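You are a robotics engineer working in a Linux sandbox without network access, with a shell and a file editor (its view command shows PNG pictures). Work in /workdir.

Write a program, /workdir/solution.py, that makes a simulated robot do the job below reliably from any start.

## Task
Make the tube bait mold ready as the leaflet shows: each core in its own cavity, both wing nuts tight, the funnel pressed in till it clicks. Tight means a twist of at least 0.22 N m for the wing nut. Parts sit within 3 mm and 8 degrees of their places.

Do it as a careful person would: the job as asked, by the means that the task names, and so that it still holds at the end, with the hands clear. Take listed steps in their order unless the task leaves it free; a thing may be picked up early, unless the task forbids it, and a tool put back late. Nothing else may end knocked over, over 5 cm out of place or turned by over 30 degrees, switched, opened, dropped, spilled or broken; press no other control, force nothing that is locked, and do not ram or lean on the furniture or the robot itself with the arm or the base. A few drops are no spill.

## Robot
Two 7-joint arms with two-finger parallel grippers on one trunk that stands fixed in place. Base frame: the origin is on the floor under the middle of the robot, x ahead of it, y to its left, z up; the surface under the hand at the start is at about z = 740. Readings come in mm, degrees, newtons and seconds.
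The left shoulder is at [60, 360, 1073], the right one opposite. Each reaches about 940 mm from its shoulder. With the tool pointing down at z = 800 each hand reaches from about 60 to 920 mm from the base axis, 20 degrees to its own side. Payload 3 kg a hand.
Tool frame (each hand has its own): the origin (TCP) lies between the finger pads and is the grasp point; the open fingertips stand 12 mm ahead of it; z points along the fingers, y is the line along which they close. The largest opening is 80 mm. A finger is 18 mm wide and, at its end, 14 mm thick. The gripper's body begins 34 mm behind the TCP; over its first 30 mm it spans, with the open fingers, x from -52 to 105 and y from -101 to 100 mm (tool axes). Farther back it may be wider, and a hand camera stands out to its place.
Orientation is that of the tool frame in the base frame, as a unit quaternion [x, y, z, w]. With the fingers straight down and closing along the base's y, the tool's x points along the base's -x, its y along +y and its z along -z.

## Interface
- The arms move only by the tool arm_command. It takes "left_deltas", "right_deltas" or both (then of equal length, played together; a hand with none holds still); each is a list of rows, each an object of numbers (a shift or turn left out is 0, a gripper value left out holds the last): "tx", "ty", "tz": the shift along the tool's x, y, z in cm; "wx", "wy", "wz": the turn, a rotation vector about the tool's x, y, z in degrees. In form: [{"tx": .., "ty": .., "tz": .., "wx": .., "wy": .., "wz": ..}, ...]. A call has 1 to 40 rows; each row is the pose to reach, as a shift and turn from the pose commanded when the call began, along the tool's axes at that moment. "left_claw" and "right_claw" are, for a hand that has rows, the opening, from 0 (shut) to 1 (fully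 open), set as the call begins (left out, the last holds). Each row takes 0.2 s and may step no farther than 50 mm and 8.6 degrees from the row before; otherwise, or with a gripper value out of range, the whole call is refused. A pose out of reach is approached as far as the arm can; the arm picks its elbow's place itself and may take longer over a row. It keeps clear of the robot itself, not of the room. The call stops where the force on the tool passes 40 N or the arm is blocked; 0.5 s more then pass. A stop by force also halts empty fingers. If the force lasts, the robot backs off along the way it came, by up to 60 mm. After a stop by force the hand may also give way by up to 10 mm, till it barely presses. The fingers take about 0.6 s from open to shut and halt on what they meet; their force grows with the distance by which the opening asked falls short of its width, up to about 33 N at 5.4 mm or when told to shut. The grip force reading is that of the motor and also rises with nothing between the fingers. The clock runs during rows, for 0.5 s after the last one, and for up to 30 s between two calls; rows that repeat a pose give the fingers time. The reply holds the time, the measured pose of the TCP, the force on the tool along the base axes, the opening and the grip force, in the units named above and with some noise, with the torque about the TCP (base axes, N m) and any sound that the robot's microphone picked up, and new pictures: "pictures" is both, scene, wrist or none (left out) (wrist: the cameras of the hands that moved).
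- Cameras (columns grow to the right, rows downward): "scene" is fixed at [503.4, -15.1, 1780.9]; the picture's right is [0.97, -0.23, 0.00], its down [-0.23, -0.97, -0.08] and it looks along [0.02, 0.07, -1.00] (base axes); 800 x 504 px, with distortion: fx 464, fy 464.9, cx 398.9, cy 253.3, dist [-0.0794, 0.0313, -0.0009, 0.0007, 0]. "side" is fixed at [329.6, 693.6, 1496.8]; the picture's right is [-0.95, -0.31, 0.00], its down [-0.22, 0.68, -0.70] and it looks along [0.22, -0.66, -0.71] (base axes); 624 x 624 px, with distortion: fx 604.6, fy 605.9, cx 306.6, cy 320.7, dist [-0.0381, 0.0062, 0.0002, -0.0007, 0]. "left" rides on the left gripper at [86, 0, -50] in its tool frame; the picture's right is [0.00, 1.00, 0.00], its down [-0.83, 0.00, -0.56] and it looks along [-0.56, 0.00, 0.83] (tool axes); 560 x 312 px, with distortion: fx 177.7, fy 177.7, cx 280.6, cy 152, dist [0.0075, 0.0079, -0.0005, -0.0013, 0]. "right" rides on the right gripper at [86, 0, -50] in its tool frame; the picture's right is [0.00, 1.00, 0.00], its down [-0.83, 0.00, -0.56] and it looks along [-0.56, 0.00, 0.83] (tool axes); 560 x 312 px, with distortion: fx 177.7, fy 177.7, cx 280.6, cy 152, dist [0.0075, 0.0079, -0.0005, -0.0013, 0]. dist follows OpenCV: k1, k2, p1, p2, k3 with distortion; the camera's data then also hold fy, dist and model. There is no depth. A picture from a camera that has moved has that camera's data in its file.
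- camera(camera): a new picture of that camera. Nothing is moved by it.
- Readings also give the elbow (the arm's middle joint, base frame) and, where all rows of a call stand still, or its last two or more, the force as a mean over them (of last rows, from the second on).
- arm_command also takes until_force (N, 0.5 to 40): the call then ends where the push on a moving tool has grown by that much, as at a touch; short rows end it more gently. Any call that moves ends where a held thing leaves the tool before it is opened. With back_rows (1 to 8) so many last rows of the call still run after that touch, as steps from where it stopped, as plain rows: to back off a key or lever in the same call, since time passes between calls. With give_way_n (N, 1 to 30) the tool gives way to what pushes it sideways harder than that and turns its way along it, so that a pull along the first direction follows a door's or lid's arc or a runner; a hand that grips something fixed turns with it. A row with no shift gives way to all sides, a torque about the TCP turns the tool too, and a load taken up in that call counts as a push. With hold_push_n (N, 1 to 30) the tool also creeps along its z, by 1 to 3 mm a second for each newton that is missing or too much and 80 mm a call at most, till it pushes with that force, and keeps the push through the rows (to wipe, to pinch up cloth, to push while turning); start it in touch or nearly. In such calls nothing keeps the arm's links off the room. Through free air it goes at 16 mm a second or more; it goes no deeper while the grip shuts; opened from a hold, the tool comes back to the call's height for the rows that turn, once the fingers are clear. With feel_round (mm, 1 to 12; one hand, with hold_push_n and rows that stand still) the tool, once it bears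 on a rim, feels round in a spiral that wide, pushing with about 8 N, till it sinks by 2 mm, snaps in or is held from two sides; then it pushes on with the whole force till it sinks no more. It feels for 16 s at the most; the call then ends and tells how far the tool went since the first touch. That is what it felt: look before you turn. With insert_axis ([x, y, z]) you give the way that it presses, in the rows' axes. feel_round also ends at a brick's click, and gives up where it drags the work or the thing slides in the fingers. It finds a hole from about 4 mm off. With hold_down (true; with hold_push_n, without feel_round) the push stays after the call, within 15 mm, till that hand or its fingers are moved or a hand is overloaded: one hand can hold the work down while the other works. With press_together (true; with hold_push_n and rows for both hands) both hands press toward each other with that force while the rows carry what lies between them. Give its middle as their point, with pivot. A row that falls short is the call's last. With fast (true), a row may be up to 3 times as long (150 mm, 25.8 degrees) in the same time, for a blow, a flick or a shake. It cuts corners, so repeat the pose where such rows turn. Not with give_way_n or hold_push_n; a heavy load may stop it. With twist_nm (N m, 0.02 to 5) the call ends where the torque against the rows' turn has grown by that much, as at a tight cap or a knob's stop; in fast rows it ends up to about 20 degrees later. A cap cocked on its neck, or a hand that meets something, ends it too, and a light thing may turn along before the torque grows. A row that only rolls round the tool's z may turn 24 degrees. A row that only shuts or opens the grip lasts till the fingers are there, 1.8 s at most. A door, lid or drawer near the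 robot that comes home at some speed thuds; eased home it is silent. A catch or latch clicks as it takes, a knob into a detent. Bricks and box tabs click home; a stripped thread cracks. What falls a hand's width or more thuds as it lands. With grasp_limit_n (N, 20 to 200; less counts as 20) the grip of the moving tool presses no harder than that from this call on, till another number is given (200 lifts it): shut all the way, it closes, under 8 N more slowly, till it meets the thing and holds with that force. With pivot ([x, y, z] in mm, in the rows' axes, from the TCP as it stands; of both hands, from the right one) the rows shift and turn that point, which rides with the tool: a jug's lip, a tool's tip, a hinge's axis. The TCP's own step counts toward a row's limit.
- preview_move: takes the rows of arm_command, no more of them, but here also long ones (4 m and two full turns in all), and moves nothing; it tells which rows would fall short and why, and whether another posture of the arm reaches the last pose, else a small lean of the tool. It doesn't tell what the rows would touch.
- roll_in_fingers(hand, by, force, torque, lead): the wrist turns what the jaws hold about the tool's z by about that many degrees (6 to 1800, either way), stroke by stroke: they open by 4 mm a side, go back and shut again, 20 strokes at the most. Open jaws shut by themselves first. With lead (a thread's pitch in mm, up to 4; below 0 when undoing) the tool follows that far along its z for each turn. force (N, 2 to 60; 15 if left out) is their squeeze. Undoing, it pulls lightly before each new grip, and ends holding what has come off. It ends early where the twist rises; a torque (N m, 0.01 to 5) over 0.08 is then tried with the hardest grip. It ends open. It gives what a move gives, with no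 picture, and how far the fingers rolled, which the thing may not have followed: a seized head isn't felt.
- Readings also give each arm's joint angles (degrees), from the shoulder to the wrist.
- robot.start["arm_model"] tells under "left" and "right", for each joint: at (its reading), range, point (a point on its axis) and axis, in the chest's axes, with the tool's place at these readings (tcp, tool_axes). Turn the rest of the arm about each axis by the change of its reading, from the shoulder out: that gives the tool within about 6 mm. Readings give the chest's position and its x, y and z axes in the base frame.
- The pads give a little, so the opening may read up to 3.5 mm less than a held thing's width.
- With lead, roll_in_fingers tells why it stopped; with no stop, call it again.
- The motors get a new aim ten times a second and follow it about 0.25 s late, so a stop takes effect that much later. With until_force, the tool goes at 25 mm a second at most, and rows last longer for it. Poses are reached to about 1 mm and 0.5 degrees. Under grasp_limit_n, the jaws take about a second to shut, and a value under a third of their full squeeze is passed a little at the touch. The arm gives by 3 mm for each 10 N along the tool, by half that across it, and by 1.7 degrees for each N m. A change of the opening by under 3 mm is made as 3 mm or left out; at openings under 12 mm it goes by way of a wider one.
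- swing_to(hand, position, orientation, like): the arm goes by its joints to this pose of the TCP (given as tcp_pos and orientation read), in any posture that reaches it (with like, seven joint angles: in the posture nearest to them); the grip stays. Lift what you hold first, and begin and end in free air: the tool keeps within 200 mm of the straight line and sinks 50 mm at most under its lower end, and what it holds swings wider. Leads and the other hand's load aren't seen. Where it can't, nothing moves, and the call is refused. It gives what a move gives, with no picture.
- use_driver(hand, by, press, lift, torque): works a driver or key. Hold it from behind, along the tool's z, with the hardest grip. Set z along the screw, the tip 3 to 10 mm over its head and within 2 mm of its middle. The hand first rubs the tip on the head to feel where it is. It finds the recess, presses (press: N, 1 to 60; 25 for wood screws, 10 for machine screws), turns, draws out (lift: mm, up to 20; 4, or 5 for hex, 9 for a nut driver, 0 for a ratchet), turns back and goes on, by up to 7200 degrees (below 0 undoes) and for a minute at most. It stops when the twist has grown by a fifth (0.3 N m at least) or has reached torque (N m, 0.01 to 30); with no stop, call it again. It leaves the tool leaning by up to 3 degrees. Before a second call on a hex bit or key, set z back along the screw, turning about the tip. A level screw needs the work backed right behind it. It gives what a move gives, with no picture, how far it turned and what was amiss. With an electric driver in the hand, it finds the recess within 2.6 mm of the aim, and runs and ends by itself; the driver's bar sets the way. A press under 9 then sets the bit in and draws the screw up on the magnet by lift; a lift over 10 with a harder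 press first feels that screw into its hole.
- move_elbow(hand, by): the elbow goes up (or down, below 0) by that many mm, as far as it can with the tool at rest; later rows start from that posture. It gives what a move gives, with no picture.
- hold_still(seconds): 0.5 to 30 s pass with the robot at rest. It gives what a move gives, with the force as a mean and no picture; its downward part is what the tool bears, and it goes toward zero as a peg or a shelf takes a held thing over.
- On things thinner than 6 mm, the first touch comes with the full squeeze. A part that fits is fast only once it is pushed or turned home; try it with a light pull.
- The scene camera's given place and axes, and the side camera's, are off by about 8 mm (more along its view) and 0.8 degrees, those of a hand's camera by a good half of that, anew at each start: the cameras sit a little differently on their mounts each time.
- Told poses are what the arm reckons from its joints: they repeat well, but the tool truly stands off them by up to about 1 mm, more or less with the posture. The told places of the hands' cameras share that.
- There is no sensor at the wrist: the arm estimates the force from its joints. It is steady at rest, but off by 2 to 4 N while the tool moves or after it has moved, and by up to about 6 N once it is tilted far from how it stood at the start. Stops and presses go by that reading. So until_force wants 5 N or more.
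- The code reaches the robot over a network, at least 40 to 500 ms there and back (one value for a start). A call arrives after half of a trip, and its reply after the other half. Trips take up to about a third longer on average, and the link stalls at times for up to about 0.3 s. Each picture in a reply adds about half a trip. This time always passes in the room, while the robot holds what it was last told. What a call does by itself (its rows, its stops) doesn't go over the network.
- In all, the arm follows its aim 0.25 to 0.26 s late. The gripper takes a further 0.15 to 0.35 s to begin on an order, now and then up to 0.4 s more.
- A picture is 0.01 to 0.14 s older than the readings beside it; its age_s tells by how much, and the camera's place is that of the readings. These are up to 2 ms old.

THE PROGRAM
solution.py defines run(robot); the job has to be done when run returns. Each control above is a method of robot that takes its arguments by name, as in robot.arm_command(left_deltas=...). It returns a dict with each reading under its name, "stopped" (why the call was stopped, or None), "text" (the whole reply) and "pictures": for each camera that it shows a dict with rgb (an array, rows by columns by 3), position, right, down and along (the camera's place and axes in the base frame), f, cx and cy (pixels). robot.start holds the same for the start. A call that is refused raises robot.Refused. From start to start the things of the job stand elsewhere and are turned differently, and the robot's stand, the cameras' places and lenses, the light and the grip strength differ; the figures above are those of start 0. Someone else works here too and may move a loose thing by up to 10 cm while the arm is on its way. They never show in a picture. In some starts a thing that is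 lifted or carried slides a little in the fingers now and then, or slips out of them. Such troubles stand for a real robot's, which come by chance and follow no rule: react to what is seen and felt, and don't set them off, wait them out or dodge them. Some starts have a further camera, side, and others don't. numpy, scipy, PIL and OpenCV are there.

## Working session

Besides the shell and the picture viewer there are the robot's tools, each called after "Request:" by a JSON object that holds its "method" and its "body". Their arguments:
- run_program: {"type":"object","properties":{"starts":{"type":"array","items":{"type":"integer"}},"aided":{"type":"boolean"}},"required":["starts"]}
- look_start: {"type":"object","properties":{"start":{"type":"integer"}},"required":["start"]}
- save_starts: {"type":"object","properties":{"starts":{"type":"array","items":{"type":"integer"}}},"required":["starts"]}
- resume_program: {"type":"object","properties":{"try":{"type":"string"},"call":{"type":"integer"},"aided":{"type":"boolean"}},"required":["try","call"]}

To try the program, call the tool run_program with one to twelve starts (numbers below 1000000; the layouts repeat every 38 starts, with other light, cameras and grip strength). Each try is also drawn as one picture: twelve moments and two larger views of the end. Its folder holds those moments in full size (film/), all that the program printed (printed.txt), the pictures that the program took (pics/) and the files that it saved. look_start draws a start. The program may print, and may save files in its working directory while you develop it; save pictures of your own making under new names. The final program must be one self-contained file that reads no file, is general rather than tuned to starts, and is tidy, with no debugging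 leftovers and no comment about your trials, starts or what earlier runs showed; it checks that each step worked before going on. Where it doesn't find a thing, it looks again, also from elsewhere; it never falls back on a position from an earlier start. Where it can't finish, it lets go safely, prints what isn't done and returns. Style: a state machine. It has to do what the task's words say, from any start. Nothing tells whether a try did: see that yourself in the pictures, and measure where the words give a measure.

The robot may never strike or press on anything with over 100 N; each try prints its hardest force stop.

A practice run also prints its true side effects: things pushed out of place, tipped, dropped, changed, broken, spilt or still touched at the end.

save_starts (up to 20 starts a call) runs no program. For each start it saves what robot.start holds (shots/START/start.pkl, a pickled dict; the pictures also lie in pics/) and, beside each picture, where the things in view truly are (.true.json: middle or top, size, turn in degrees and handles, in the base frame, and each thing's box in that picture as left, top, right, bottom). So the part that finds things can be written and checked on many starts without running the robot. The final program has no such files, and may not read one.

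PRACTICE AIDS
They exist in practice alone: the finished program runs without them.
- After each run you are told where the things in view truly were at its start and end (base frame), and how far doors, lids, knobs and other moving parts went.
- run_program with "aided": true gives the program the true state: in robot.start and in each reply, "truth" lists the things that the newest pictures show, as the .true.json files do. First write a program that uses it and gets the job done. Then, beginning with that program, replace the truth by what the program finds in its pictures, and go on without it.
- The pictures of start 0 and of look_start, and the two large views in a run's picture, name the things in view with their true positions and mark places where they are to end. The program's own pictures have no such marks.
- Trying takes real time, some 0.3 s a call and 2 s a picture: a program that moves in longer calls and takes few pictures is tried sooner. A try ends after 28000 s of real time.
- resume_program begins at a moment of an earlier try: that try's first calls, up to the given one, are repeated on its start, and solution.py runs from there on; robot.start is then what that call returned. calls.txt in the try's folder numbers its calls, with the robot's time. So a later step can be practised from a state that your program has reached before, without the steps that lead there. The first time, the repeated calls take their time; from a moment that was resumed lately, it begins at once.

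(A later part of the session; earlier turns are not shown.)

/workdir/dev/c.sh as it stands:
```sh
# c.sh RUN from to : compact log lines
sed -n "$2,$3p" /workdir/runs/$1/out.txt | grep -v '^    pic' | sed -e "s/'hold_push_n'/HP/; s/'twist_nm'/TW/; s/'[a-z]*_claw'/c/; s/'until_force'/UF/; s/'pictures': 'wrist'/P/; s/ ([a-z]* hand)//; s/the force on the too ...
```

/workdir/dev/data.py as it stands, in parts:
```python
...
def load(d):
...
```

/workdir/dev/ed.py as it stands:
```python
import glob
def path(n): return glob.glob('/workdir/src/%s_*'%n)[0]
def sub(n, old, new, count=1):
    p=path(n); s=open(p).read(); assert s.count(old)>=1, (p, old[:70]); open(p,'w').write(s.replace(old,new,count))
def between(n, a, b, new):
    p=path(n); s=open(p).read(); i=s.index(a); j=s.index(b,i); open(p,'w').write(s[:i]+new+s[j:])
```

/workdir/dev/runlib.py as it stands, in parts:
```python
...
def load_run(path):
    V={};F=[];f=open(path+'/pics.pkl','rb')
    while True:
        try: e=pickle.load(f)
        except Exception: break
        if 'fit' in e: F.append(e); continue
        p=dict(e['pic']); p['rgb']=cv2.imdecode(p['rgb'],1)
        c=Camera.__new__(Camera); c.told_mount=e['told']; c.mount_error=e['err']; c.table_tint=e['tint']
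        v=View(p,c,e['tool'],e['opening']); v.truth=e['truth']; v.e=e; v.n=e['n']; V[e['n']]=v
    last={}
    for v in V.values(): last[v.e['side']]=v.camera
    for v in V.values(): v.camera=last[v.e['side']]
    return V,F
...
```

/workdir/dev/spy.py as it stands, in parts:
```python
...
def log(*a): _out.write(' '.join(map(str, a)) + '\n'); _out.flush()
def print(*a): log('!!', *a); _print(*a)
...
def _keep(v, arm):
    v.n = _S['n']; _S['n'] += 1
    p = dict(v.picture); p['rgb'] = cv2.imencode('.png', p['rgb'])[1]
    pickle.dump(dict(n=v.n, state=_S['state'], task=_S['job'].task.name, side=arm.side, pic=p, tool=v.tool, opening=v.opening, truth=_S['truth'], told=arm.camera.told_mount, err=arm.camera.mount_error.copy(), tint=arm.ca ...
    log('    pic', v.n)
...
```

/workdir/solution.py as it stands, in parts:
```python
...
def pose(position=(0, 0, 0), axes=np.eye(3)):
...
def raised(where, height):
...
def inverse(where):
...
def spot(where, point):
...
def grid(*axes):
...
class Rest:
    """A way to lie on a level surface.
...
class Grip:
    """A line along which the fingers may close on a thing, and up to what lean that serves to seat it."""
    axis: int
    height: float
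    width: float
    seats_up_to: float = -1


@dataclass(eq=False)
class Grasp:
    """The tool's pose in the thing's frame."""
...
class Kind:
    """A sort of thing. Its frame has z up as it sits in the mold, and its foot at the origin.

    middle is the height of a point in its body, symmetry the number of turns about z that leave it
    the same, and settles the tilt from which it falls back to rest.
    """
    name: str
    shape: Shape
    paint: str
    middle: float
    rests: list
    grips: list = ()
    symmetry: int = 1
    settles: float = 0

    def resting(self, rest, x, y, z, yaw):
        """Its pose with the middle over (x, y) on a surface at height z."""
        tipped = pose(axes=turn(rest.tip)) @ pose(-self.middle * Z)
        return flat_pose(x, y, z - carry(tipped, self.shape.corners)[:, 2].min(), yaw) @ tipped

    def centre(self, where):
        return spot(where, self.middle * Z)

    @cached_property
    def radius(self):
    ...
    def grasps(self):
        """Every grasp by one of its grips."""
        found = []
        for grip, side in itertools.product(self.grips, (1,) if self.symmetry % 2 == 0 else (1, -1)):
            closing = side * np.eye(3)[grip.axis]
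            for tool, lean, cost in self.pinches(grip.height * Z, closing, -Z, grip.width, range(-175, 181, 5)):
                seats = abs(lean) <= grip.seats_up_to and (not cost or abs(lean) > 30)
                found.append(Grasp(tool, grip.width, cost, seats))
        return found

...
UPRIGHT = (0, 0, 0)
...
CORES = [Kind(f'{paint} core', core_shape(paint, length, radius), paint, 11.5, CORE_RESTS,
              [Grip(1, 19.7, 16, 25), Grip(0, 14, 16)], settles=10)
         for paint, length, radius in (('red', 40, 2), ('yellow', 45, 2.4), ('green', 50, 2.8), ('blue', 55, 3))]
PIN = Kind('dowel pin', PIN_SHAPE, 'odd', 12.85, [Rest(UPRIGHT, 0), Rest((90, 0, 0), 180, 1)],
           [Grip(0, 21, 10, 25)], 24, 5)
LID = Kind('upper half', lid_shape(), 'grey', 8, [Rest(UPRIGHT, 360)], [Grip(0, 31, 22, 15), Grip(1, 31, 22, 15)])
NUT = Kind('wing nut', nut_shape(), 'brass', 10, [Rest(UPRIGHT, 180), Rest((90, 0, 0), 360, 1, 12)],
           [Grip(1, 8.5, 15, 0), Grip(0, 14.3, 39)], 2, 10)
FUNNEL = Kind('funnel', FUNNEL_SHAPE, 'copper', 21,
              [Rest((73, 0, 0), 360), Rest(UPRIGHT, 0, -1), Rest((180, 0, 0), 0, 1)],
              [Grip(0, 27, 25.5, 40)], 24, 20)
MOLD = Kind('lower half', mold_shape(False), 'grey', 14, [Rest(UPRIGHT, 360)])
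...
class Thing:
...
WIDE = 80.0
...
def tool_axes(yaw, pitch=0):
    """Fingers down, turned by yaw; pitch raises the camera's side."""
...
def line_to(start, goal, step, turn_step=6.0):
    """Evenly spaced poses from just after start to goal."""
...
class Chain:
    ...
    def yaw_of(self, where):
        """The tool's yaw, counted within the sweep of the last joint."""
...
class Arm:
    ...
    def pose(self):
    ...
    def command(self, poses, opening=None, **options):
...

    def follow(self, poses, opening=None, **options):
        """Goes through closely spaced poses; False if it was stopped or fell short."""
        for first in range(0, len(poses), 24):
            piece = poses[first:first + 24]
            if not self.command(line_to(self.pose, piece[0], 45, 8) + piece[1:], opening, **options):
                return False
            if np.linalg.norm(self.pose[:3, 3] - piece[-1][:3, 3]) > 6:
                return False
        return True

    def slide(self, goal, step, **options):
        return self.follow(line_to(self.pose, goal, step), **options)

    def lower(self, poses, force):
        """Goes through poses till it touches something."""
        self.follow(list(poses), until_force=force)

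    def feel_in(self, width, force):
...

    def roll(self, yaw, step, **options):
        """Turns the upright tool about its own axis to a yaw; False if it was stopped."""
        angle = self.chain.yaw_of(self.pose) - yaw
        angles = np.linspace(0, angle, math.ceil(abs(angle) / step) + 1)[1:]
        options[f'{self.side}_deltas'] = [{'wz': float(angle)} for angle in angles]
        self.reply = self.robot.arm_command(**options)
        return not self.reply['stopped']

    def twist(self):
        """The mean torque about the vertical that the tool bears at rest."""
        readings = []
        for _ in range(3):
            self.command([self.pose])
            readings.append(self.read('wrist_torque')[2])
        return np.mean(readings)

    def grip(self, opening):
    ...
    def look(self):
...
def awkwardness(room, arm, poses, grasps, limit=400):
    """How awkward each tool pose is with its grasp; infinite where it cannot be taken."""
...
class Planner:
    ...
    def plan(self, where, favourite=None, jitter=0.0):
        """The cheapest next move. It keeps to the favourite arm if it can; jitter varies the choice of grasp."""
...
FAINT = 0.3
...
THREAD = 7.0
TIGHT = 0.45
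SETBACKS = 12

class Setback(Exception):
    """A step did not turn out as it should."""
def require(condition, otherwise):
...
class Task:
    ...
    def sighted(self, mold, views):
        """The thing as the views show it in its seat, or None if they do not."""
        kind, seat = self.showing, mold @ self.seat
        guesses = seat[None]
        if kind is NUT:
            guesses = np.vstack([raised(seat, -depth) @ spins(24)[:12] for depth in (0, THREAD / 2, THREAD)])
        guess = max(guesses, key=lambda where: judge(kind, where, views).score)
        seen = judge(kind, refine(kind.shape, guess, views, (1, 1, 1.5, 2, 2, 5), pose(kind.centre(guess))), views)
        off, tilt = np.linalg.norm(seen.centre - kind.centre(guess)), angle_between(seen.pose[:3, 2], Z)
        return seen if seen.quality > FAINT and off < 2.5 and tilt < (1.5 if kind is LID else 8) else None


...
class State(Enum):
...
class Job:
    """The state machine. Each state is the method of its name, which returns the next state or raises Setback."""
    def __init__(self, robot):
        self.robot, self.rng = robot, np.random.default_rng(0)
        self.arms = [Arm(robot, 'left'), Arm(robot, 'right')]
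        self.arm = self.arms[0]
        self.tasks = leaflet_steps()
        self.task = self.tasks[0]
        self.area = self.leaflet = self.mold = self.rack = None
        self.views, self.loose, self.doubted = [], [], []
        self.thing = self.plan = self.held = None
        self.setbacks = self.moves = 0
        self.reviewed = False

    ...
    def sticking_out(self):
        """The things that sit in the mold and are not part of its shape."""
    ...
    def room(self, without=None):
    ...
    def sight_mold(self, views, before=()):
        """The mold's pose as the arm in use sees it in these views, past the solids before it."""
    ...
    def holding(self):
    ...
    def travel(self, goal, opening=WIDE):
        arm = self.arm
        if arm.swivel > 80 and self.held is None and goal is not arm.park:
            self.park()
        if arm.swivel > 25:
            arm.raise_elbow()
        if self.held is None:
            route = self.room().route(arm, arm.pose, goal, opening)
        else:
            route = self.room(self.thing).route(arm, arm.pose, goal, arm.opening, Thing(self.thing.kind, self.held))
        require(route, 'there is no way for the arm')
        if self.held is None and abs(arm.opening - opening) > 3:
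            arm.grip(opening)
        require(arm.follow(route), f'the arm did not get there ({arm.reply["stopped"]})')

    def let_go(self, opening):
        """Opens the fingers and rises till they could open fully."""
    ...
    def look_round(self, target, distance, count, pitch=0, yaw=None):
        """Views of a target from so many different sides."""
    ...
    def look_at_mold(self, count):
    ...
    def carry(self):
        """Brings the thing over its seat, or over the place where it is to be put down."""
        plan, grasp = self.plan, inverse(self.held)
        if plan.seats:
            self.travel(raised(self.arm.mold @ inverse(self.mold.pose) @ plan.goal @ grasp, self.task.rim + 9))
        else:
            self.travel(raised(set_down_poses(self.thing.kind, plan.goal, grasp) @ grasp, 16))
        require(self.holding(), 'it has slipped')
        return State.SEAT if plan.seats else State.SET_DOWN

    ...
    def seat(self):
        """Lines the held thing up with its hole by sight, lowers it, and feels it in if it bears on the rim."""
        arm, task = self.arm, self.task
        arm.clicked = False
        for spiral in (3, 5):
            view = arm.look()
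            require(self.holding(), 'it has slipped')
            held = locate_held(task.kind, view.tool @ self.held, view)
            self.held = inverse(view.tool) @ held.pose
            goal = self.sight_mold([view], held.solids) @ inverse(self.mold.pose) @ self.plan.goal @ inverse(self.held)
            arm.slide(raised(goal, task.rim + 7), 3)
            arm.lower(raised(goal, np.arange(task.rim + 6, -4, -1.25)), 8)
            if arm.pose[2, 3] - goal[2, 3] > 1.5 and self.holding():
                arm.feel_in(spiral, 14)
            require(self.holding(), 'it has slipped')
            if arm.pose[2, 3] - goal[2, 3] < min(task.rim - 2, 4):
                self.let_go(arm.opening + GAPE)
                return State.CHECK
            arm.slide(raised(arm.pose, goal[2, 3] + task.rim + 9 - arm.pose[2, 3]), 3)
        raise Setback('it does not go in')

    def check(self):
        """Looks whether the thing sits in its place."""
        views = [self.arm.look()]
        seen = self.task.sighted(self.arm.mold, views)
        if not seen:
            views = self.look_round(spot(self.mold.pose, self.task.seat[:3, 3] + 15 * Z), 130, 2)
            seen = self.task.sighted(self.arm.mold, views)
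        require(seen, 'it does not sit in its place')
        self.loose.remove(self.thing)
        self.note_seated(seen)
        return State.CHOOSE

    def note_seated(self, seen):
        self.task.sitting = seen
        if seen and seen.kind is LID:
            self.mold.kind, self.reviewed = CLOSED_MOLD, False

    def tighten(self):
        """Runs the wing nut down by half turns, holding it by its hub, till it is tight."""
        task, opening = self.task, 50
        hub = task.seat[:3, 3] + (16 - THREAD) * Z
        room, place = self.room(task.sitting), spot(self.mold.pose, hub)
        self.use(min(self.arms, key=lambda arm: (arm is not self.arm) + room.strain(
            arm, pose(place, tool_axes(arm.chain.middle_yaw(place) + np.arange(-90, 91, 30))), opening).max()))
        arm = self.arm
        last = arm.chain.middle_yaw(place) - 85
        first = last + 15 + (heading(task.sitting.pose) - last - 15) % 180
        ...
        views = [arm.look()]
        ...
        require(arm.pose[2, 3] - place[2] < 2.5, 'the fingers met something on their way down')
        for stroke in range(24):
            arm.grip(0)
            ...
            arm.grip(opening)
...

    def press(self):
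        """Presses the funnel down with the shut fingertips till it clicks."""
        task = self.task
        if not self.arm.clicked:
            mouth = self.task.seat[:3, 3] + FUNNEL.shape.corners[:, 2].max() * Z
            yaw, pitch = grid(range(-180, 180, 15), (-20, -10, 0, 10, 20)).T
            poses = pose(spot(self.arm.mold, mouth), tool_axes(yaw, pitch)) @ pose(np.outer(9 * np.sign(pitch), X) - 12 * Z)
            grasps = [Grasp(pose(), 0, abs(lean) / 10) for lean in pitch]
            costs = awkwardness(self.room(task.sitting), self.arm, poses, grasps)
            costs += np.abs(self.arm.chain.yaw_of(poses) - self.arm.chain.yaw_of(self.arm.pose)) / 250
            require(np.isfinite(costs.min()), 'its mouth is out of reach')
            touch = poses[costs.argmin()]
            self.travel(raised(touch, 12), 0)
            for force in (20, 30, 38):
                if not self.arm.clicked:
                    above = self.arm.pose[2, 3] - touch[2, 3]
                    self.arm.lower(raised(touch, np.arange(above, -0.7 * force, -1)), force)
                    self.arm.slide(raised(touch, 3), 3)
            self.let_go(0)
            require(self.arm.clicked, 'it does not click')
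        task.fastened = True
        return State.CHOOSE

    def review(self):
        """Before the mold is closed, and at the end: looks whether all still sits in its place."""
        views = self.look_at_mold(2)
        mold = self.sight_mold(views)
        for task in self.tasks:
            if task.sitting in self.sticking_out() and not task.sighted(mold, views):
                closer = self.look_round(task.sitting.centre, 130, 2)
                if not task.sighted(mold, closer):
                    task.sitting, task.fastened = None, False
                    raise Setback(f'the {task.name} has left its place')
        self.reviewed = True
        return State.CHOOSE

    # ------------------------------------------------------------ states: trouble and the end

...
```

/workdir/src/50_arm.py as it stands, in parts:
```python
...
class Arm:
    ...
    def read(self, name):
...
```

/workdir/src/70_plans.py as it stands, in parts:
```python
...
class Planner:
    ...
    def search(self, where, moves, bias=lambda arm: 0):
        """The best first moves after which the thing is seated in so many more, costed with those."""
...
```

```bash
cd /workdir && python3 - <<'EOF'
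import re,glob
for d in sorted(glob.glob('runs/020_start*')):
    L=open(d+'/out.txt').read().splitlines(); cur=None
    for l in L:
        if l.startswith('TIGHTEN'): cur=[]; name=l.split('[')[0][8:14]; t0=int(re.search(r'clock (\d+)',l).group(1)); q7=None
        elif cur is not None and re.match('[A-Z_]+ ',l):
            print(d[-6:],name,int(re.search(r'clock (\d+)',l).group(1))-t0,'s',' '.join(cur)); cur=None
        elif cur is not None and 'twist_nm' in l:
            n=re.search(r'c\d+ \w (\d+)',l).group(1); st=re.search(r'stopped in row (\d+)',l)
            cur.append(n+('/%s(%s)'%(st.group(1),re.search(r'Mz (\S+)',l).group(1)) if st else ''))
        elif cur is not None and 'sighted' in l: cur.append('z'+re.search(r'd\[.*?(\S+) *\]',l).group(1))
EOF
n=$(grep -n '!! first wing nut' runs/020_start5/out.txt | head -1 | cut -d: -f1); sh dev/c.sh 020_start5 $((n-22)) $n
```

```text
start1 first  250 s z0.1 8 23 23 23 23 23 23 23 23 23 23 23 23/22(0.06) 25/3(0.21) 24/3(0.06) 23/2(0.22) 23/2(0.33) 22/3(0.39) 22/3(0.28) 21/2(0.17) 21/2(0.3) 21/2(0.45) z-7.6
start1 second 231 s z-0. 9 23 23 23 23 23 23 23 23 23 23 23 23/21(0.18) 4/3(0.08) 25/2(0.14) 24/3(0.07) 24/3(0.03) 23/2(0.39) 23/2(0.17) 22/2(0.55) z-7.7
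start2 first  300 s z-3.3 18 23 23 23 23 23 23 23 23 23 23 23 23/5(-0.14) 20/9(0.07) 12/3(0.17) 11/2(-0.01) 11/2(0.13) 10/2(0.07) 10/2(0.07) 10/2(0.09) 10/3(0.24) 9/2(0.17) 9/3(0.23) z-7.3
start2 second 287 s z-2.5 19 23 23 23 23 23 23 23 23 23 23 23 23/3(0.11) 21/9(0.11) 13/2(0.14) 13/3(-0.03) 12/3(0.11) 12/2(0.16) 11/2(0.22) 11/3(0.12) 10/2(0.38) 10/2(0.28) z-7.6
start3 first  243 s z0.1 24 23 23 23 23 23 23 23 23 23 23 23 23/6(0.15) 18/3(0.15) 18/3(0.33) 17/2(0.29) 17/3(0.34) 16/2(0.15) 16/2(0.33) z-7.8
start3 second 285 s z0.1 24 23 23 23 23 23 23 23 23 23 23 23 23/3(-0.01) 21/3(0.26) 19/3(-0.25) 18/2(0.24) 18/3(0.2) 17/3(0.36) 16/3(0.34) 16/2(0.3) 15/2(0.42) 15/2(0.51) 15/2(0.44) 15/2(0.41) z-7.7
start4 first  255 s z0.3 23 23 23 23 23 23 23 23 23 23 23 23 23/6(0.04) 18/2(0.07) 18/3(0.12) 17/2(0.14) 17/2(0.08) 16/3(0.31) z-4.9
start4 second 301 s z0.2 8 23 23 23 23 23 23 23 23 23 23 23 23/23(-0.09) 24/3(-0.05) 24/3(0.0) 23/3(0.03) 22/2(0.08) 22/2(0.07) 21/2(0.11) 21/2(0.11) 21/2(0.21) 21/2(0.27) 20/2(0.17) z-7.8
start5 first  306 s z-0.7 17 23 23 23 23 23 23 23 23 23 23 23 23/11(0.12) 14/3(0.11) 12/2(0.03) 12/3(0.1) 11/2(0.05) 11/2(0.03) 10/3(0.02) 10/2(0.28) 9/2(0.22) 9/2(0.14) 9/2(0.06) 8/2(0.2)
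start5 first  38 s z-8.2 12/6(0.45) z-7.5
start5 second 261 s z-0.6 20 23 23 23 23 23 23 23 23 23 23 23 23/8(0.02) 16/3(0.19) 14/3(0.2) 13/2(0.24) 12/2(0.13) 12/3(0.18) 11/2(0.14) 11/2(0.39) z-7.9
start6 first  220 s z0.1 11 23 23 23 23 23 23 23 23 23 23 23 23/18(0.23) 6/3(0.15) 5/3(0.34) 5/2(0.23) z-7.1
start6 second 288 s z-0. 12 23 23 23 23 23 23 23 23 23 23 23 23/18(0.47) 7/3(0.22) 6/3(0.22) 5/3(0.3) 4/3(0.26) 4/3(0.25) 3/2(0.1) 25/2(0.32) 25/3(0.06) 25/2(0.3) z-7.4
start7 first  262 s z0.3 24 23 23 23 23 23 23 23 23 23 23 23 23/4(0.17) 20/3(0.32) 18/2(0.23) 18/3(0.25) 17/3(0.3) 17/3(0.24) 16/2(0.32) 15/2(0.23) 15/2(0.57) z-7.1
start7 second 19 s z0.2 13
start7 second 42 s z-0.2 21 23
start7 second 27 s z-0.9 24
start7 second 257 s z-3.8 28 23 23 23 23 23 23 23 23/19(-0.17) 6/3(-0.03) 5/3(-0.11) 4/2(0.08) 4/3(0.0) 3/3(0.02) 25/2(-0.02) 25/2(-0.02) 25/2(0.05) 24/2(0.09) 24/2(0.2) 24/2(0.32) z-7.5
start8 first  19 s z-0.6 20
start8 first  305 s z-0.3 29 23 23 23 23 23 23 23 23 23 23 23/6(0.0) 19/3(0.06) 18/3(-0.01) 17/2(0.19) 17/2(0.15) 16/2(0.3) 16/2(0.02) 16/2(0.28) 15/2(0.27) 15/3(0.34) 14/2(0.11) 14/3(0.26) 13/3(0.53) z-8.
start8 second 259 s z-0.5 5 23 23 23 23 23 23 23 23 23 23 23 23 23/5(0.0) 20/3(0.14) 19/3(0.03) 18/2(0.19) 18/2(0.15) 17/2(0.25) 17/2(0.11) 17/2(0.2) z-7.8
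c424 l 1  [613.7,149.7,800.3] F [-0.4,0.8,1.6] Mz -0.05 w 50.2 q7 -49 
c425 l 1  [614.6,148.8,800.2] F [-0.8,0.9,1.2] Mz -0.05 w 50.2 q7 -49 
c426 l 2 {c: 0.0} [614.1,148.8,800.0] F [-2.7,0.8,1.5] Mz 0.16 w 14.3 q7 -49 
c427 l 9 {TW: 0.45} [613.9,149.3,800.1] F [-0.9,0.8,0.9] Mz 0.06 w 14.5 q7 -51 ['stopped in row 2: the torque grew by the amount asked']
c428 l 1  [613.9,149.3,800.1] F [0.5,-0.5,0.6] Mz 0.15 w 14.3 q7 -51 
c429 l 1  [613.9,149.4,800.1] F [0.8,-0.5,0.8] Mz 0.17 w 14.3 q7 -51 
c430 l 1  [613.9,149.4,800.1] F [-0.1,0.6,0.6] Mz 0.18 w 14.3 q7 -51 
c431 l 2 {c: 0.62} [613.8,149.4,800.1] F [-0.4,1.0,0.4] Mz -0.13 w 50.4 q7 -52 
c432 l 1  [613.9,149.4,800.1] F [-0.3,1.1,0.4] Mz -0.13 w 50.4 q7 -52 
c433 l 1  [613.9,149.4,800.2] F [-0.4,1.0,0.3] Mz -0.13 w 50.4 q7 -52 
c434 l 1  [613.9,149.4,800.1] F [-0.3,1.0,0.4] Mz -0.13 w 50.4 q7 -52 
c435 l 1  [613.9,149.4,800.1] F [-0.3,0.9,0.2] Mz -0.14 w 50.4 q7 -52 
c436 l 2 {c: 0.0} [613.9,149.4,800.1] F [1.3,-0.5,0.3] Mz 0.02 w 14.5 q7 -51 
c437 l 8 {TW: 0.45} [613.9,149.4,800.1] F [1.0,0.4,0.2] Mz 0.2 w 14.5 q7 -52 ['stopped in row 2: the torque grew by the amount asked']
c438 l 1  [613.9,149.4,800.1] F [3.0,-1.2,0.0] Mz 0.24 w 14.5 q7 -52 
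c439 l 1  [613.9,149.4,800.1] F [2.9,-1.2,0.2] Mz 0.3 w 14.5 q7 -52 
c440 l 1  [613.9,149.4,800.1] F [-0.8,1.4,1.9] Mz 0.23 w 14.5 q7 -52 
c441 l 2 {c: 0.62} [613.9,149.5,800.1] F [1.1,0.7,0.4] Mz -0.04 w 50.4 q7 -52 
c442 l 1  [613.9,149.4,800.2] F [1.2,0.6,0.2] Mz -0.04 w 50.4 q7 -52 
c443 l 1  [613.9,149.4,800.2] F [1.2,0.8,0.4] Mz -0.05 w 50.4 q7 -52 
c444 l 1  [613.9,149.5,800.1] F [1.0,0.6,0.4] Mz -0.04 w 50.4 q7 -52 
c445 l 1  [613.9,149.4,800.2] F [1.2,0.8,0.2] Mz -0.04 w 50.4 q7 -52 
!! first wing nut: it does not get tight
```

```bash
cd /workdir && cat > dev/stats.py <<'EOF'
import re,glob,sys,collections,numpy as np
S=collections.defaultdict(list)
for r in sys.argv[1:]:
  for d in sorted(glob.glob('/workdir/runs/%s_start*'%r)):
    for l in open(d+'/out.txt'):
        m=re.match(r'   (sighted|again|found|judge|held|slab|leaflet)(?: (?:yes|NO) d\[[^]]*\])? (.*?) q(\S+) .*off \[([^]]*)\]',l)
        if not m: continue
        k=m.group(2); k='core' if 'core' in k else k
        off=np.linalg.norm(list(map(float,m.group(4).split())))
        S[m.group(1),k].append((float(m.group(3)),off))
for key in sorted(S):
    a=np.array(S[key]); t=np.sort(a[a[:,1]<5,0]); f=np.sort(a[a[:,1]>=5,0])
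    print(key,'n',len(t),'low',t[:4],'med %.2f'%np.median(t) if len(t) else '','off95 %.1f'%np.percentile(a[a[:,1]<5,1],95) if len(t) else '','| false',len(f),f[-4:])
EOF
python3 dev/stats.py 020 017; sh dev/c.sh 020_start2 460 480; sh dev/c.sh 020_start2 856 872
```

```text
('again', 'core') n 46 low [0.8  0.82 0.84 0.85] med 1.02 off95 1.6 | false 0 []
('again', 'dowel pin') n 19 low [0.52 0.55 0.55 0.55] med 0.71 off95 1.4 | false 0 []
('again', 'funnel') n 12 low [0.81 0.99 1.03 1.05] med 1.11 off95 2.8 | false 0 []
('again', 'upper half') n 11 low [0.85 0.85 0.88 0.9 ] med 0.90 off95 1.7 | false 0 []
('again', 'wing nut') n 48 low [0.6  0.67 0.67 0.68] med 0.84 off95 1.7 | false 0 []
('found', 'core') n 51 low [0.7  0.74 0.79 0.79] med 0.97 off95 1.7 | false 1 [1.03]
('found', 'dowel pin') n 29 low [0.48 0.51 0.55 0.57] med 0.67 off95 1.4 | false 0 []
('found', 'funnel') n 29 low [0.84 0.91 0.96 0.96] med 1.06 off95 2.2 | false 0 []
('found', 'upper half') n 18 low [0.9  0.9  0.92 0.92] med 0.94 off95 1.6 | false 0 []
('found', 'wing nut') n 46 low [0.63 0.67 0.73 0.74] med 0.91 off95 1.6 | false 0 []
('held', 'core') n 34 low [0.68 0.69 0.7  0.71] med 0.90 off95 2.1 | false 0 []
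('held', 'dowel pin') n 18 low [0.16 0.27 0.3  0.3 ] med 0.49 off95 2.0 | false 0 []
('held', 'funnel') n 8 low [0.4  0.41 0.41 0.46] med 0.55 off95 3.4 | false 0 []
('held', 'upper half') n 11 low [0.4  0.69 0.72 0.77] med 0.78 off95 1.6 | false 0 []
('held', 'wing nut') n 17 low [0.34 0.36 0.38 0.38] med 0.46 off95 1.6 | false 0 []
('judge', 'core') n 46 low [0.75 0.76 0.82 0.83] med 1.04 off95 1.7 | false 0 []
('judge', 'dowel pin') n 19 low [0.42 0.54 0.55 0.59] med 0.68 off95 1.8 | false 0 []
('judge', 'funnel') n 12 low [1.04 1.04 1.05 1.07] med 1.15 off95 2.6 | false 0 []
('judge', 'upper half') n 11 low [0.81 0.86 0.87 0.89] med 0.90 off95 1.8 | false 0 []
('judge', 'wing nut') n 47 low [0.51 0.51 0.51 0.56] med 0.78 off95 2.0 | false 0 []
('sighted', 'core') n 70 low [0.71 0.72 0.76 0.77] med 0.98 off95 2.7 | false 5 [0.25 0.27 0.36 0.38]
('sighted', 'dowel pin') n 36 low [0.32 0.42 0.45 0.46] med 0.58 off95 1.8 | false 1 [0.16]
('sighted', 'funnel') n 16 low [0.34 0.36 0.58 0.65] med 1.04 off95 2.8 | false 0 []
('sighted', 'upper half') n 9 low [0.71 0.75 0.76 0.78] med 0.79 off95 1.7 | false 1 [0.26]
('sighted', 'wing nut') n 72 low [0.45 0.46 0.49 0.5 ] med 0.69 off95 2.3 | false 5 [0.05 0.06 0.06 0.09]
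('slab', 'rack') n 29 low [1.18 1.25 1.27 1.31] med 1.43 off95 1.6 | false 0 []
('slab', 'upper half') n 18 low [0.9  0.9  0.92 0.92] med 0.94 off95 1.6 | false 0 []
held upper half q0.89 [670.2  30.4 825.9] yaw -90 tilt 0 | off [0.2 0.4 0.9] yaw -90 tilt 0 [80]
moved [0.2 0.1 2.3] [-0.2  0.1 -0.3]
mold [669.4  30.5 741.4] moved [-0.5  0.4 -0.1] -0.02
c241 r 1  [670.0,29.8,843.3] F [1.2,-0.2,-6.0] Mz -0.02 w 21.4 q7 -51 
c242 r 24 {UF: 8} [669.2,32.3,817.2] F [2.6,4.4,-3.4] Mz 0.22 w 21.4 q7 -51 ['stopped in row 24: touch']
c243 r 2 {HP: 14,'feel_round': 3} [669.4,31.8,817.1] F [0.1,-2.2,4.0] Mz 0.34 w 21.4 q7 -55 ['the right tool went since the first touch: [0.2,-0.5,-0.1]']
c244 r 10  [669.3,31.5,841.5] F [0.4,-0.3,-5.0] Mz -0.22 w 21.4 q7 -54 
c245 r 2 {P} [669.2,31.5,841.3] F [0.3,-0.5,-5.0] Mz -0.2 w 21.4 q7 -54 
held upper half q0.40 [669.3  31.6 825.2] yaw -87 tilt 1 | off [ 0.3 -0.4  1.2] yaw -90 tilt 5 [81]
moved [ 0.9 -0.4  0.2] [0.4 1.  1. ]
mold [669.5  30.5 741.4] moved [-0.4  0.4 -0.1] -0.23
c246 r 1  [670.0,30.4,843.6] F [0.4,1.0,-5.2] Mz 0.0 w 21.4 q7 -52 
c247 r 24 {UF: 8} [669.4,30.0,836.5] F [1.2,0.4,-3.7] Mz 0.23 w 21.1 q7 -52 ['stopped in row 10: touch']
c248 r 2 {HP: 14,'feel_round': 5} [673.1,33.9,836.4] F [-1.2,0.6,2.8] Mz 0.09 w 21.1 q7 -52 ['the right tool went since the first touch: [3.3,3.8,-0.4]']
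c249 r 4  [673.8,33.1,842.8] F [0.1,0.1,-4.5] Mz -0.16 w 21.1 q7 -52 
!! upper half: it does not go in
RECOVER upper half  [call 249 clock 700 real 797]
CARRY upper half  [call 249 clock 700 real 797]
c250 r 24  [592.0,-303.2,846.1] F [0.6,0.2,-5.3] Mz 0.1 w 21.1 q7 40 
c251 r 9  [580.5,-350.6,794.9] F [-0.3,-0.3,-4.9] Mz 0.17 w 21.1 q7 49 
c534 l 18  [664.3,-37.8,819.1] F [-0.8,-1.1,-1.2] Mz -0.05 w 15.0 q7 29 
SEAT second wing nut  [call 534 clock 1297 real 1617]
c535 l 2 {P} [664.3,-37.8,819.2] F [-0.8,-1.1,-1.3] Mz -0.04 w 15.0 q7 29 
held wing nut q0.41 [664.4 -37.4 816.1] yaw 1 tilt 1 | off [0.4 0.6 0.1] yaw 177 tilt 1 [106]
moved [-0.2  0.4  0.3] [-0.1 -0.8 -0.7]
mold [670.2  29.7 740.2] moved [ 0.  -0.5  0.3] -0.03
c536 l 1  [663.5,-38.6,817.3] F [-0.5,-0.2,-1.2] Mz 0.01 w 15.0 q7 28 
c537 l 12 {UF: 8} [664.2,-38.2,808.7] F [-1.0,-1.6,-0.4] Mz -0.05 w 15.0 q7 28 ['stopped in row 12: touch']
c538 l 2 {HP: 14,'feel_round': 3} [665.5,-37.5,804.9] F [-1.7,-1.8,8.8] Mz -0.1 w 13.9 q7 31 ['the left tool went since the first touch: [1.3,0.1,-0.5]']
c539 l 2 {c: 0.35} [665.5,-37.5,804.9] F [0.2,-1.1,-0.6] Mz -0.08 w 27.9 q7 31 
c540 l 6  [664.9,-36.9,833.9] F [-0.2,-0.5,-1.2] Mz -0.05 w 27.9 q7 32 
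!! second wing nut: the hand did not come clear
RECOVER second wing nut  [call 540 clock 1325 real 1659]
c541 l 2 {c: 0.35} [664.9,-36.9,833.6] F [-0.2,-0.6,-1.2] Mz -0.04 w 27.9 q7 32 
c542 l 6  [664.7,-36.7,868.9] F [-0.3,-1.0,-2.3] Mz -0.1 w 27.9 q7 32 
c543 l 2 {c: 1.0} [665.7,-37.4,868.8] F [-1.3,-1.1,-0.6] Mz -0.14 w 79.9 q7 32 
```

```bash
cd /workdir && grep -ho "heard[^']*" runs/020_*/out.txt | sed 's/[0-9.]\+/N/g' | sort | uniq -c; for s in 1 2 3 4 5 6 7 8; do awk '/^PRESS/{f=1} f&&/^CHOOSE/{exit} f&&/until_force/' runs/020_start$s/out.txt | sed -e 's/ q \[[^]]*\]//; s/the force on the tool changed by as much as was asked//; s/^ *//' | cut -c1-170; done; python3 - <<'EOF'
import pickle,json,glob,re,numpy as np
for s in range(1,9):
    T=json.load(open(glob.glob('/workdir/shots/%d/**/*scene*.true.json'%s,recursive=True)[0]))['things']
    n=0
    for l in open('/workdir/runs/020_start%d/out.txt'%s):
        if l.startswith('CHOOSE'): break
        m=re.match(r'   found (.*?) q\S+ \[([^]]*)\]',l)
        if m:
            p=np.array(list(map(float,m.group(2).split()))); d=min(np.linalg.norm(p-t['centre']) for t in T); n+=1
            if d>4: print(s,l[:120],d)
    print(s,n,end='; ')
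EOF
grep -h found runs/020_*/out.txt | grep core | awk -F'off \\[' '{split($2,a," "); if (a[1]>5||a[1]<-5||a[2]>5||a[2]<-5) print}'
```

```text
      8 heard: snap
c645 r 24 {'until_force': 20} [754.9, -70.3, 821.2] F [-4.2, -1.1, 17.3] Mz 0.14 w 0.0 
c647 r 21 {'until_force': 30} [754.9, -70.2, 820.7] F [-1.5, -0.3, 4.8] Mz 0.21 w 0.0 ['heard: snap', 'stopped in row 20 (right hand): ']
c791 r 24 {'until_force': 20} [703.8, 30.8, 820.9] F [-4.1, -2.2, 16.4] Mz -0.01 w 0.0 
c793 r 20 {'until_force': 30} [704.1, 30.0, 820.2] F [-1.0, 1.1, 2.7] Mz -0.1 w 0.0 ['heard: snap', 'stopped in row 19 (right hand): ']
c913 r 24 {'until_force': 20} [654.1, -68.5, 821.6] F [0.1, 2.2, 2.8] Mz 0.13 w 0.0 ['stopped in row 24 (right hand): ']
c915 r 24 {'until_force': 30} [654.2, -68.9, 820.7] F [-0.3, 1.5, -0.6] Mz 0.19 w 0.0 ['heard: snap', 'stopped in row 20 (right hand): ']
c755 r 24 {'until_force': 20} [755.0, -19.4, 821.4] F [-1.9, -4.3, 15.6] Mz -0.12 w 0.0 
c757 r 20 {'until_force': 30} [753.8, -19.5, 820.3] F [-0.3, -2.4, 4.2] Mz -0.11 w 0.0 ['heard: snap', 'stopped in row 19 (right hand): ']
c715 r 24 {'until_force': 20} [655.5, 81.4, 821.8] F [-5.6, -3.2, 18.3] Mz -0.06 w 0.0 
c717 r 20 {'until_force': 30} [655.6, 81.0, 821.0] F [-1.7, -1.5, 5.2] Mz -0.16 w 0.0 ['heard: snap', 'stopped in row 20 (right hand): ']
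c754 l 24 {'until_force': 20} [604.8, 29.9, 821.5] F [-0.8, 0.6, -0.2] Mz 0.17 w 0.0 ['stopped in row 24 (left hand): ']
c756 l 23 {'until_force': 30} [604.1, 29.9, 820.3] F [-0.2, 1.3, 0.6] Mz 0.25 w 0.0 ['heard: snap', 'stopped in row 19 (left hand): ']
c914 r 24 {'until_force': 20} [654.7, -18.6, 820.9] F [-1.5, 0.3, -0.1] Mz -0.12 w 0.0 ['heard: snap', 'stops so far: 3, the hardest at 60 N', 'stopped in row 24 (right h
c733 r 24 {'until_force': 20} [655.2, -19.2, 821.7] F [-4.2, -2.2, 16.8] Mz 0.08 w 0.0 ['stops so far: 1, the hardest at 40 N']
c735 r 20 {'until_force': 30} [655.8, -18.8, 820.7] F [-1.0, -0.1, 3.2] Mz 0.07 w 0.0 ['heard: snap', 'stops so far: 1, the hardest at 40 N', 'stopped in row 20 (right ha
1 10; 2 10; 3 10; 4 10; 5    found red core q1.03 [591.8 277.  751.3] yaw -7 tilt 0 | off [-11.2  15.    0.3] yaw -98 tilt 0 [21, 23, 19]
 18.72244642134144
5 10; 6 10; 7 10; 8 10;    found red core q1.03 [591.8 277.  751.3] yaw -7 tilt 0 | off [-11.2  15.    0.3] yaw -98 tilt 0 [21, 23, 19]
```

View /workdir/runs/020_start2/film.png

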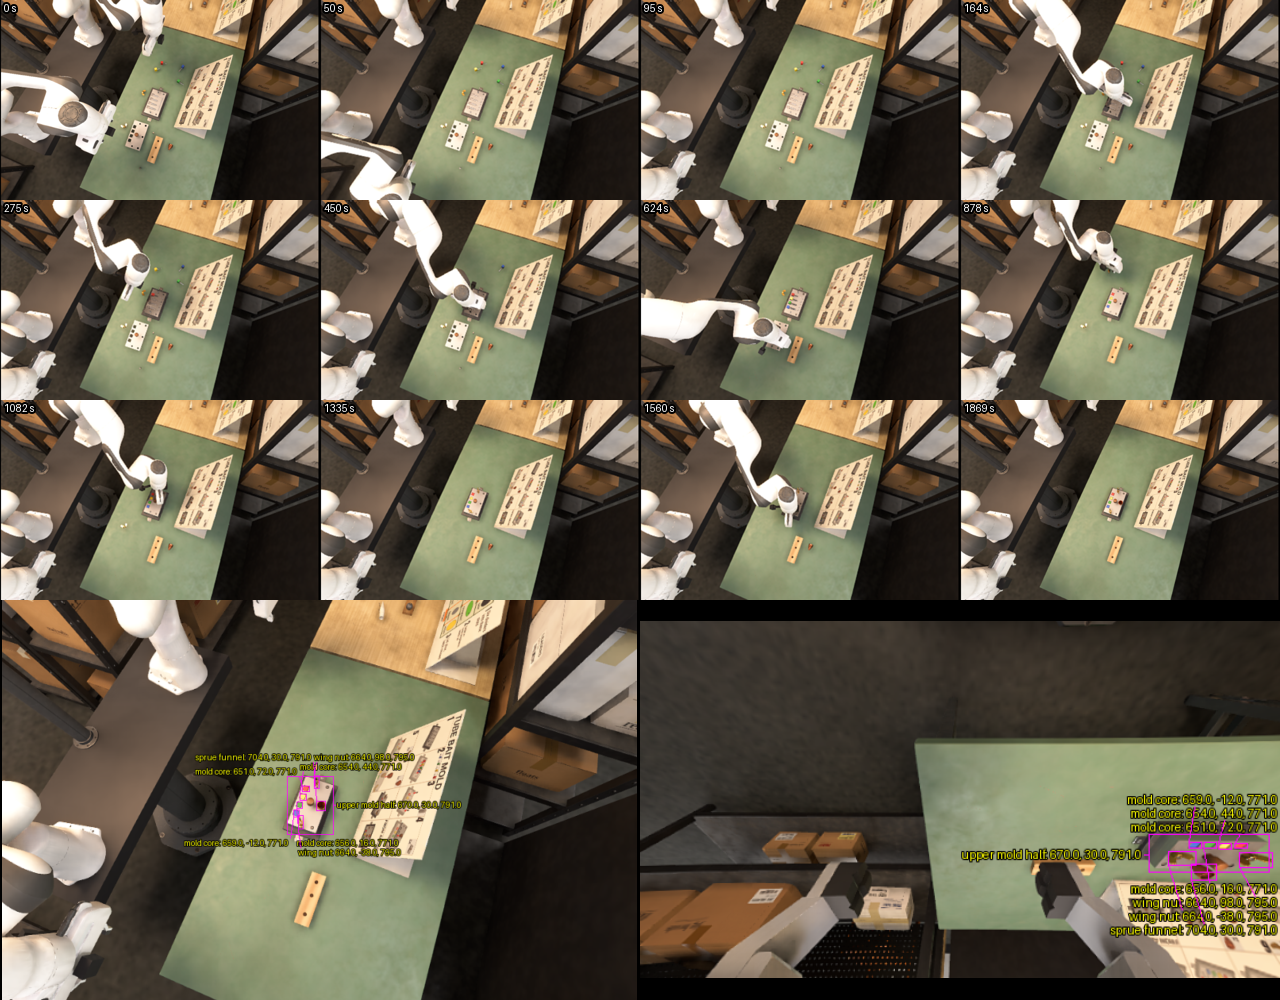

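```bash
cd /workdir && ls runs/020_start7/pics | wc -l; ls runs/020_start7/pics | sed -n '1,6p;$p'; du -sh runs/020_start7/pics runs/020_start7/pics.pkl runs; df -h /workdir | tail -1; python3 - <<'EOF'
exec(open('/workdir/dev/runlib.py').read())
V,F=load_run('runs/020_start7'); print(len(V))
fs=sorted(glob.glob('runs/020_start7/pics/*.png')); fs=[f for f in fs if '/000_' not in f]; print(len(fs),fs[:2])
print(np.abs(cv2.imread(fs[50])[...,::-1].astype(int)-V[50].rgb).max())
EOF
```

```text
368
000_left.json
000_left.png
000_right.json
000_right.png
000_scene.json
000_scene.png
988_right.png
47M	runs/020_start7/pics
43M	runs/020_start7/pics.pkl
1.1G	runs
/dev/vda        252G  2.8G   79G   4% /
180
180 ['runs/020_start7/pics/008_left.png', 'runs/020_start7/pics/010_left.png']
0
```

```bash
cd /workdir && python3 - <<'EOF'
exec(open('/workdir/dev/ed.py').read())
# per-kind threshold, lid grip preference
sub(20,'''    middle is the height of a point in its body, symmetry the number of turns about z that leave it
    the same, and settles the tilt from which it falls back to rest.
''','''    middle is the height of a point in its body, symmetry the number of turns about z that leave it
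    the same, settles the tilt from which it falls back to rest, and plain the quality of a match
    from which on it is taken to be there.
''')
sub(20,'''    settles: float = 0

    def resting''','''    settles: float = 0
    plain: float = 0.42

    def resting''')
sub(20,"[Grip(1, 19.7, 16, 25), Grip(0, 14, 16)], settles=10)","[Grip(1, 19.7, 16, 25), Grip(0, 14, 16)], 1, 10, 0.56)")
sub(20,"[Grip(0, 21, 10, 25)], 24, 5)","[Grip(0, 21, 10, 25)], 24, 5, 0.35)")
sub(20,"[Rest(UPRIGHT, 360)], [Grip(0, 31, 22, 15), Grip(1, 31, 22, 15)])","[Rest(UPRIGHT, 360)],\n           [Grip(0, 31, 22, 15), Grip(1, 31, 22, 15, 0.7)], plain=0.52)")
sub(20,"Grip(0, 14.3, 39)], 2, 10)","Grip(0, 14.3, 39)], 2, 10, 0.35)")
sub(20,"[Grip(0, 27, 25.5, 40)], 24, 20)","[Grip(0, 27, 25.5, 40)], 24, 20, 0.5)")
sub(20,"    seats_up_to: float = -1\n","    seats_up_to: float = -1\n    cost: float = 0\n")
sub(20,"found.append(Grasp(tool, grip.width, cost, seats))","found.append(Grasp(tool, grip.width, grip.cost + cost, seats))")
sub(80,"seen.quality > FAINT and off < 2.5","seen.quality > kind.plain and off < 2.5")
# follow: a correcting row
between(50,"    def follow(self","    def slide(",'''    def follow(self, poses):
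        """Goes through closely spaced poses; False if it was stopped or fell short."""
        for first in range(0, len(poses), 24):
            piece = poses[first:first + 24]
            for rest in piece, piece[-1:]:
                if not self.command(line_to(self.pose, rest[0], 45, 8) + rest[1:]):
                    return False
                miss = np.linalg.norm(self.pose[:3, 3] - piece[-1][:3, 3])
                if miss < 2.5:
                    break
            if miss > 6:
                return False
        return True

''')
sub(50,'''    def slide(self, goal, step, **options):
        return self.follow(line_to(self.pose, goal, step), **options)
''','''    def slide(self, goal, step):
        return self.follow(line_to(self.pose, goal, step))
''')
sub(50,'''        self.follow(list(poses), until_force=force)
''','''        for first in range(0, len(poses), 36):
            if not self.command(line_to(self.pose, poses[first], 45, 8) + list(poses[first + 1:first + 36]), until_force=force):
                break
''')
between(50,"    def roll(self","    def twist(",'''    def roll(self, yaw, step, advance=0.0, **options):
        """Turns the upright tool about its own axis to a yaw, advancing along it; False if it was stopped."""
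        angle = float(self.chain.yaw_of(self.pose) - yaw)
        count = max(1, math.ceil(abs(angle) / step))
        options[f'{self.side}_deltas'] = [{'wz': angle * k / count, 'tz': advance / 10 * k / count} for k in range(1, count + 1)]
        self.reply = self.robot.arm_command(**options)
        return not self.reply['stopped']

''')
sub(80,"hub = task.seat[:3, 3] + (16 - THREAD) * Z","hub = task.seat[:3, 3] + (18 - THREAD) * Z")
between(80,"        for stroke in range(24):","    def press(self):",'''        for _ in range(20):
            arm.grip(0)
            require(13 < arm.opening < 20, 'the fingers did not get hold of its hub')
            if not arm.roll(last, 8, 1.6, twist_nm=0.4) and self.draw_tight(opening):
                self.let_go(opening)
                task.sitting = self.sight_seated()
                require(task.sitting, 'it is not on its stud')
                task.fastened = True
                return State.CHOOSE
            arm.grip(opening)
            yaw = arm.chain.yaw_of(arm.pose)
            if yaw < last + 20:
                arm.slide(pose(place + 5 * Z, arm.pose[:3, :3]), 7)
                require(arm.roll(yaw + 180, 18), 'the fingers met something')
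            arm.slide(pose(place, tool_axes(arm.chain.yaw_of(arm.pose))), 3)
        raise Setback('it does not get tight')

    def draw_tight(self, opening):
        """Turns the nut on in small steps; whether it then bears the full twist at rest."""
        arm = self.arm
        arm.grip(opening)
        slack = arm.twist()
        arm.grip(0)
        for _ in range(10):
            arm.roll(arm.chain.yaw_of(arm.pose) - 6, 6)
            if arm.twist() - slack > TIGHT:
                return True
        return False

''')
between(80,"    def check(self):","    def note_seated",'''    def sight_seated(self):
        """The thing in its seat, as seen from where the hand is or else from two sides."""
        seen = self.task.sighted(self.arm.mold, [self.arm.look()])
        if not seen:
            views = self.look_round(spot(self.mold.pose, self.task.seat[:3, 3] + 15 * Z), 130, 2)
            seen = self.task.sighted(self.arm.mold, views)
        return seen

    def check(self):
        """Looks whether the thing sits in its place."""
        seen = self.sight_seated()
        require(seen, 'it does not sit in its place')
        self.loose.remove(self.thing)
        self.note_seated(seen)
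        return State.CHOOSE

''')
between(80,"    def press(self):","    def review(self):",'''    def press(self):
        """Presses the funnel down with the shut fingertips till it clicks."""
        arm, task = self.arm, self.task
        mouth = task.seat[:3, 3] + FUNNEL.shape.corners[:, 2].max() * Z
        yaw, pitch = grid(range(-180, 180, 15), (-20, -10, 0, 10, 20)).T
        poses = pose(spot(arm.mold, mouth), tool_axes(yaw, pitch)) @ pose(np.outer(9 * np.sign(pitch), X) - 12 * Z)
        grasps = [Grasp(pose(), 0, abs(lean) / 10) for lean in pitch]
        costs = awkwardness(self.room(task.sitting), arm, poses, grasps)
        costs += np.abs(arm.chain.yaw_of(poses) - arm.chain.yaw_of(arm.pose)) / 250
        require(np.isfinite(costs.min()), 'its mouth is out of reach')
        touch = poses[costs.argmin()]
        self.travel(raised(touch, 12), 0)
        for force in (28, 33, 38):
            arm.slide(raised(touch, 4), 3)
            arm.lower(raised(touch, np.arange(3, -24, -0.8)), force)
            if any(arm.clicked for arm in self.arms):
                break
        self.let_go(0)
        require(any(arm.clicked for arm in self.arms), 'it does not click')
        task.fastened = True
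        return State.CHOOSE

''')
between(80,"    def review(self):","    # ------------------------------------------------------------ states: trouble",'''    def review(self):
        """Before the mold is closed, and at the end: looks whether all still sits in its place."""
        views = self.look_at_mold(2)
        mold = self.sight_mold(views)
        for task in [task for task in self.tasks if task.sitting in self.sticking_out()]:
            seen = task.sighted(mold, views) or task.sighted(mold, self.look_round(task.sitting.centre, 130, 2))
            task.sitting = seen
            if not seen or task.kind is NUT and seen.pose[2, 3] > (mold @ task.seat)[2, 3] - THREAD / 2:
                task.fastened = False
                raise Setback(f'the {task.name} is not in its place')
        self.reviewed = True
        return State.CHOOSE

''')
sub(80,'''        arm.clicked = False
        for spiral in (3, 5):''','''        for each in self.arms:
            each.clicked = False
        for spiral in (3,) if task.kind is LID else (3, 5):''')
sub(80,'''        arm = self.arm
        if self.held is not None and arm.opening > 3 and''','''        arm, self.reviewed = self.arm, False
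        if self.held is not None and arm.opening > 3 and''')
sub(80,'''        require(arm.follow(route), f'the arm did not get there ({arm.reply["stopped"]})')''','''        arrived = arm.follow(route)
        require(self.held is None or self.holding(), 'it has slipped')
        require(arrived, 'the arm did not get there')''')
sub(80,'''        require(self.holding(), 'it has slipped')
        return State.SEAT if''','''        return State.SEAT if''')
s=open('dev/spy.py').read()
s=s.replace("p['rgb'] = cv2.imencode('.png', p['rgb'])[1]","p['rgb'] = None")
open('dev/spy.py','w').write(s)
s=open('dev/runlib.py').read()
s=s.replace("V={};F=[];","import os\n    fs=sorted((f for f in glob.glob(path+'/pics/*.png') if '/000_' not in f),key=lambda f:int(os.path.basename(f).split('_')[0]))\n    V={};F=[];").replace("p['rgb']=cv2.imdecode(p['rgb'],1)","p['rgb']=cv2.imread(fs[e['n']])[...,::-1].copy() if p['rgb'] is None else cv2.imdecode(p['rgb'],1)")
open('dev/runlib.py','w').write(s)
EOF
cat > dev/inject.py <<'EOF'
# dev only: lets go of the load over the mold now and then, to practise the recovery
_travel = Job.travel; _dropped = {}
def _dropping(self, goal, opening=WIDE):
    arm = self.arm
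    if '_rng' not in _S: _S['_rng'] = np.random.default_rng(int(self.robot.start['left_tcp_pos'][0] * 10) + SEED)
    rng = _S['_rng']
    if self.held is not None and self.plan.seats and _S['state'] == 'carry' and self.task not in _dropped:
        _dropped[self.task] = 1
        if rng.random() < CHANCE.get(self.task.kind.name.split()[-1], 0):
            route = self.room(self.thing).route(arm, arm.pose, goal, arm.opening, Thing(self.thing.kind, self.held))
            local = [spot(inverse(self.mold.pose) @ p, (0, 0, 8)) for p in route or []]
            over = [k for k, p in enumerate(local) if abs(p[0]) < 105 and abs(p[1]) < 68]
            if over:
                k = int(rng.choice(over[:max(1, len(over) - 2)]))
                arm.follow(route[:max(1, k - 1)])
                if self.holding():
                    arm.command(route[max(1, k - 1):k + 2] + route[min(k + 1, len(route) - 1):][:1], arm.opening + 8)
                    arm.grip(0)
                    log('   DROPPED at', local[k])
                raise Setback('injected drop')
    return _travel(self, goal, opening)
Job.travel = _dropping
EOF
cat > dev/build.sh <<'EOF'
cd /workdir
if [ "$1" = final ]; then cat src/[0-9]*.py > solution.py
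elif [ -n "$1" ]; then { cat src/[0-9]*.py dev/spy.py; echo "SEED = ${2:-0}; CHANCE = $1"; cat dev/inject.py; } > solution.py
else cat src/[0-9]*.py dev/spy.py > solution.py; fi; python3 -m py_compile solution.py && wc solution.py; rm -rf __pycache__
EOF
sed -i 's/^SETBACKS = 12/SETBACKS = 6/' src/80_*; sh dev/build.sh "dict(core=0.5,pin=0.7,half=0.5,nut=0.7,funnel=0.7)"
```

```text
 1863 10889 90890 solution.py
```

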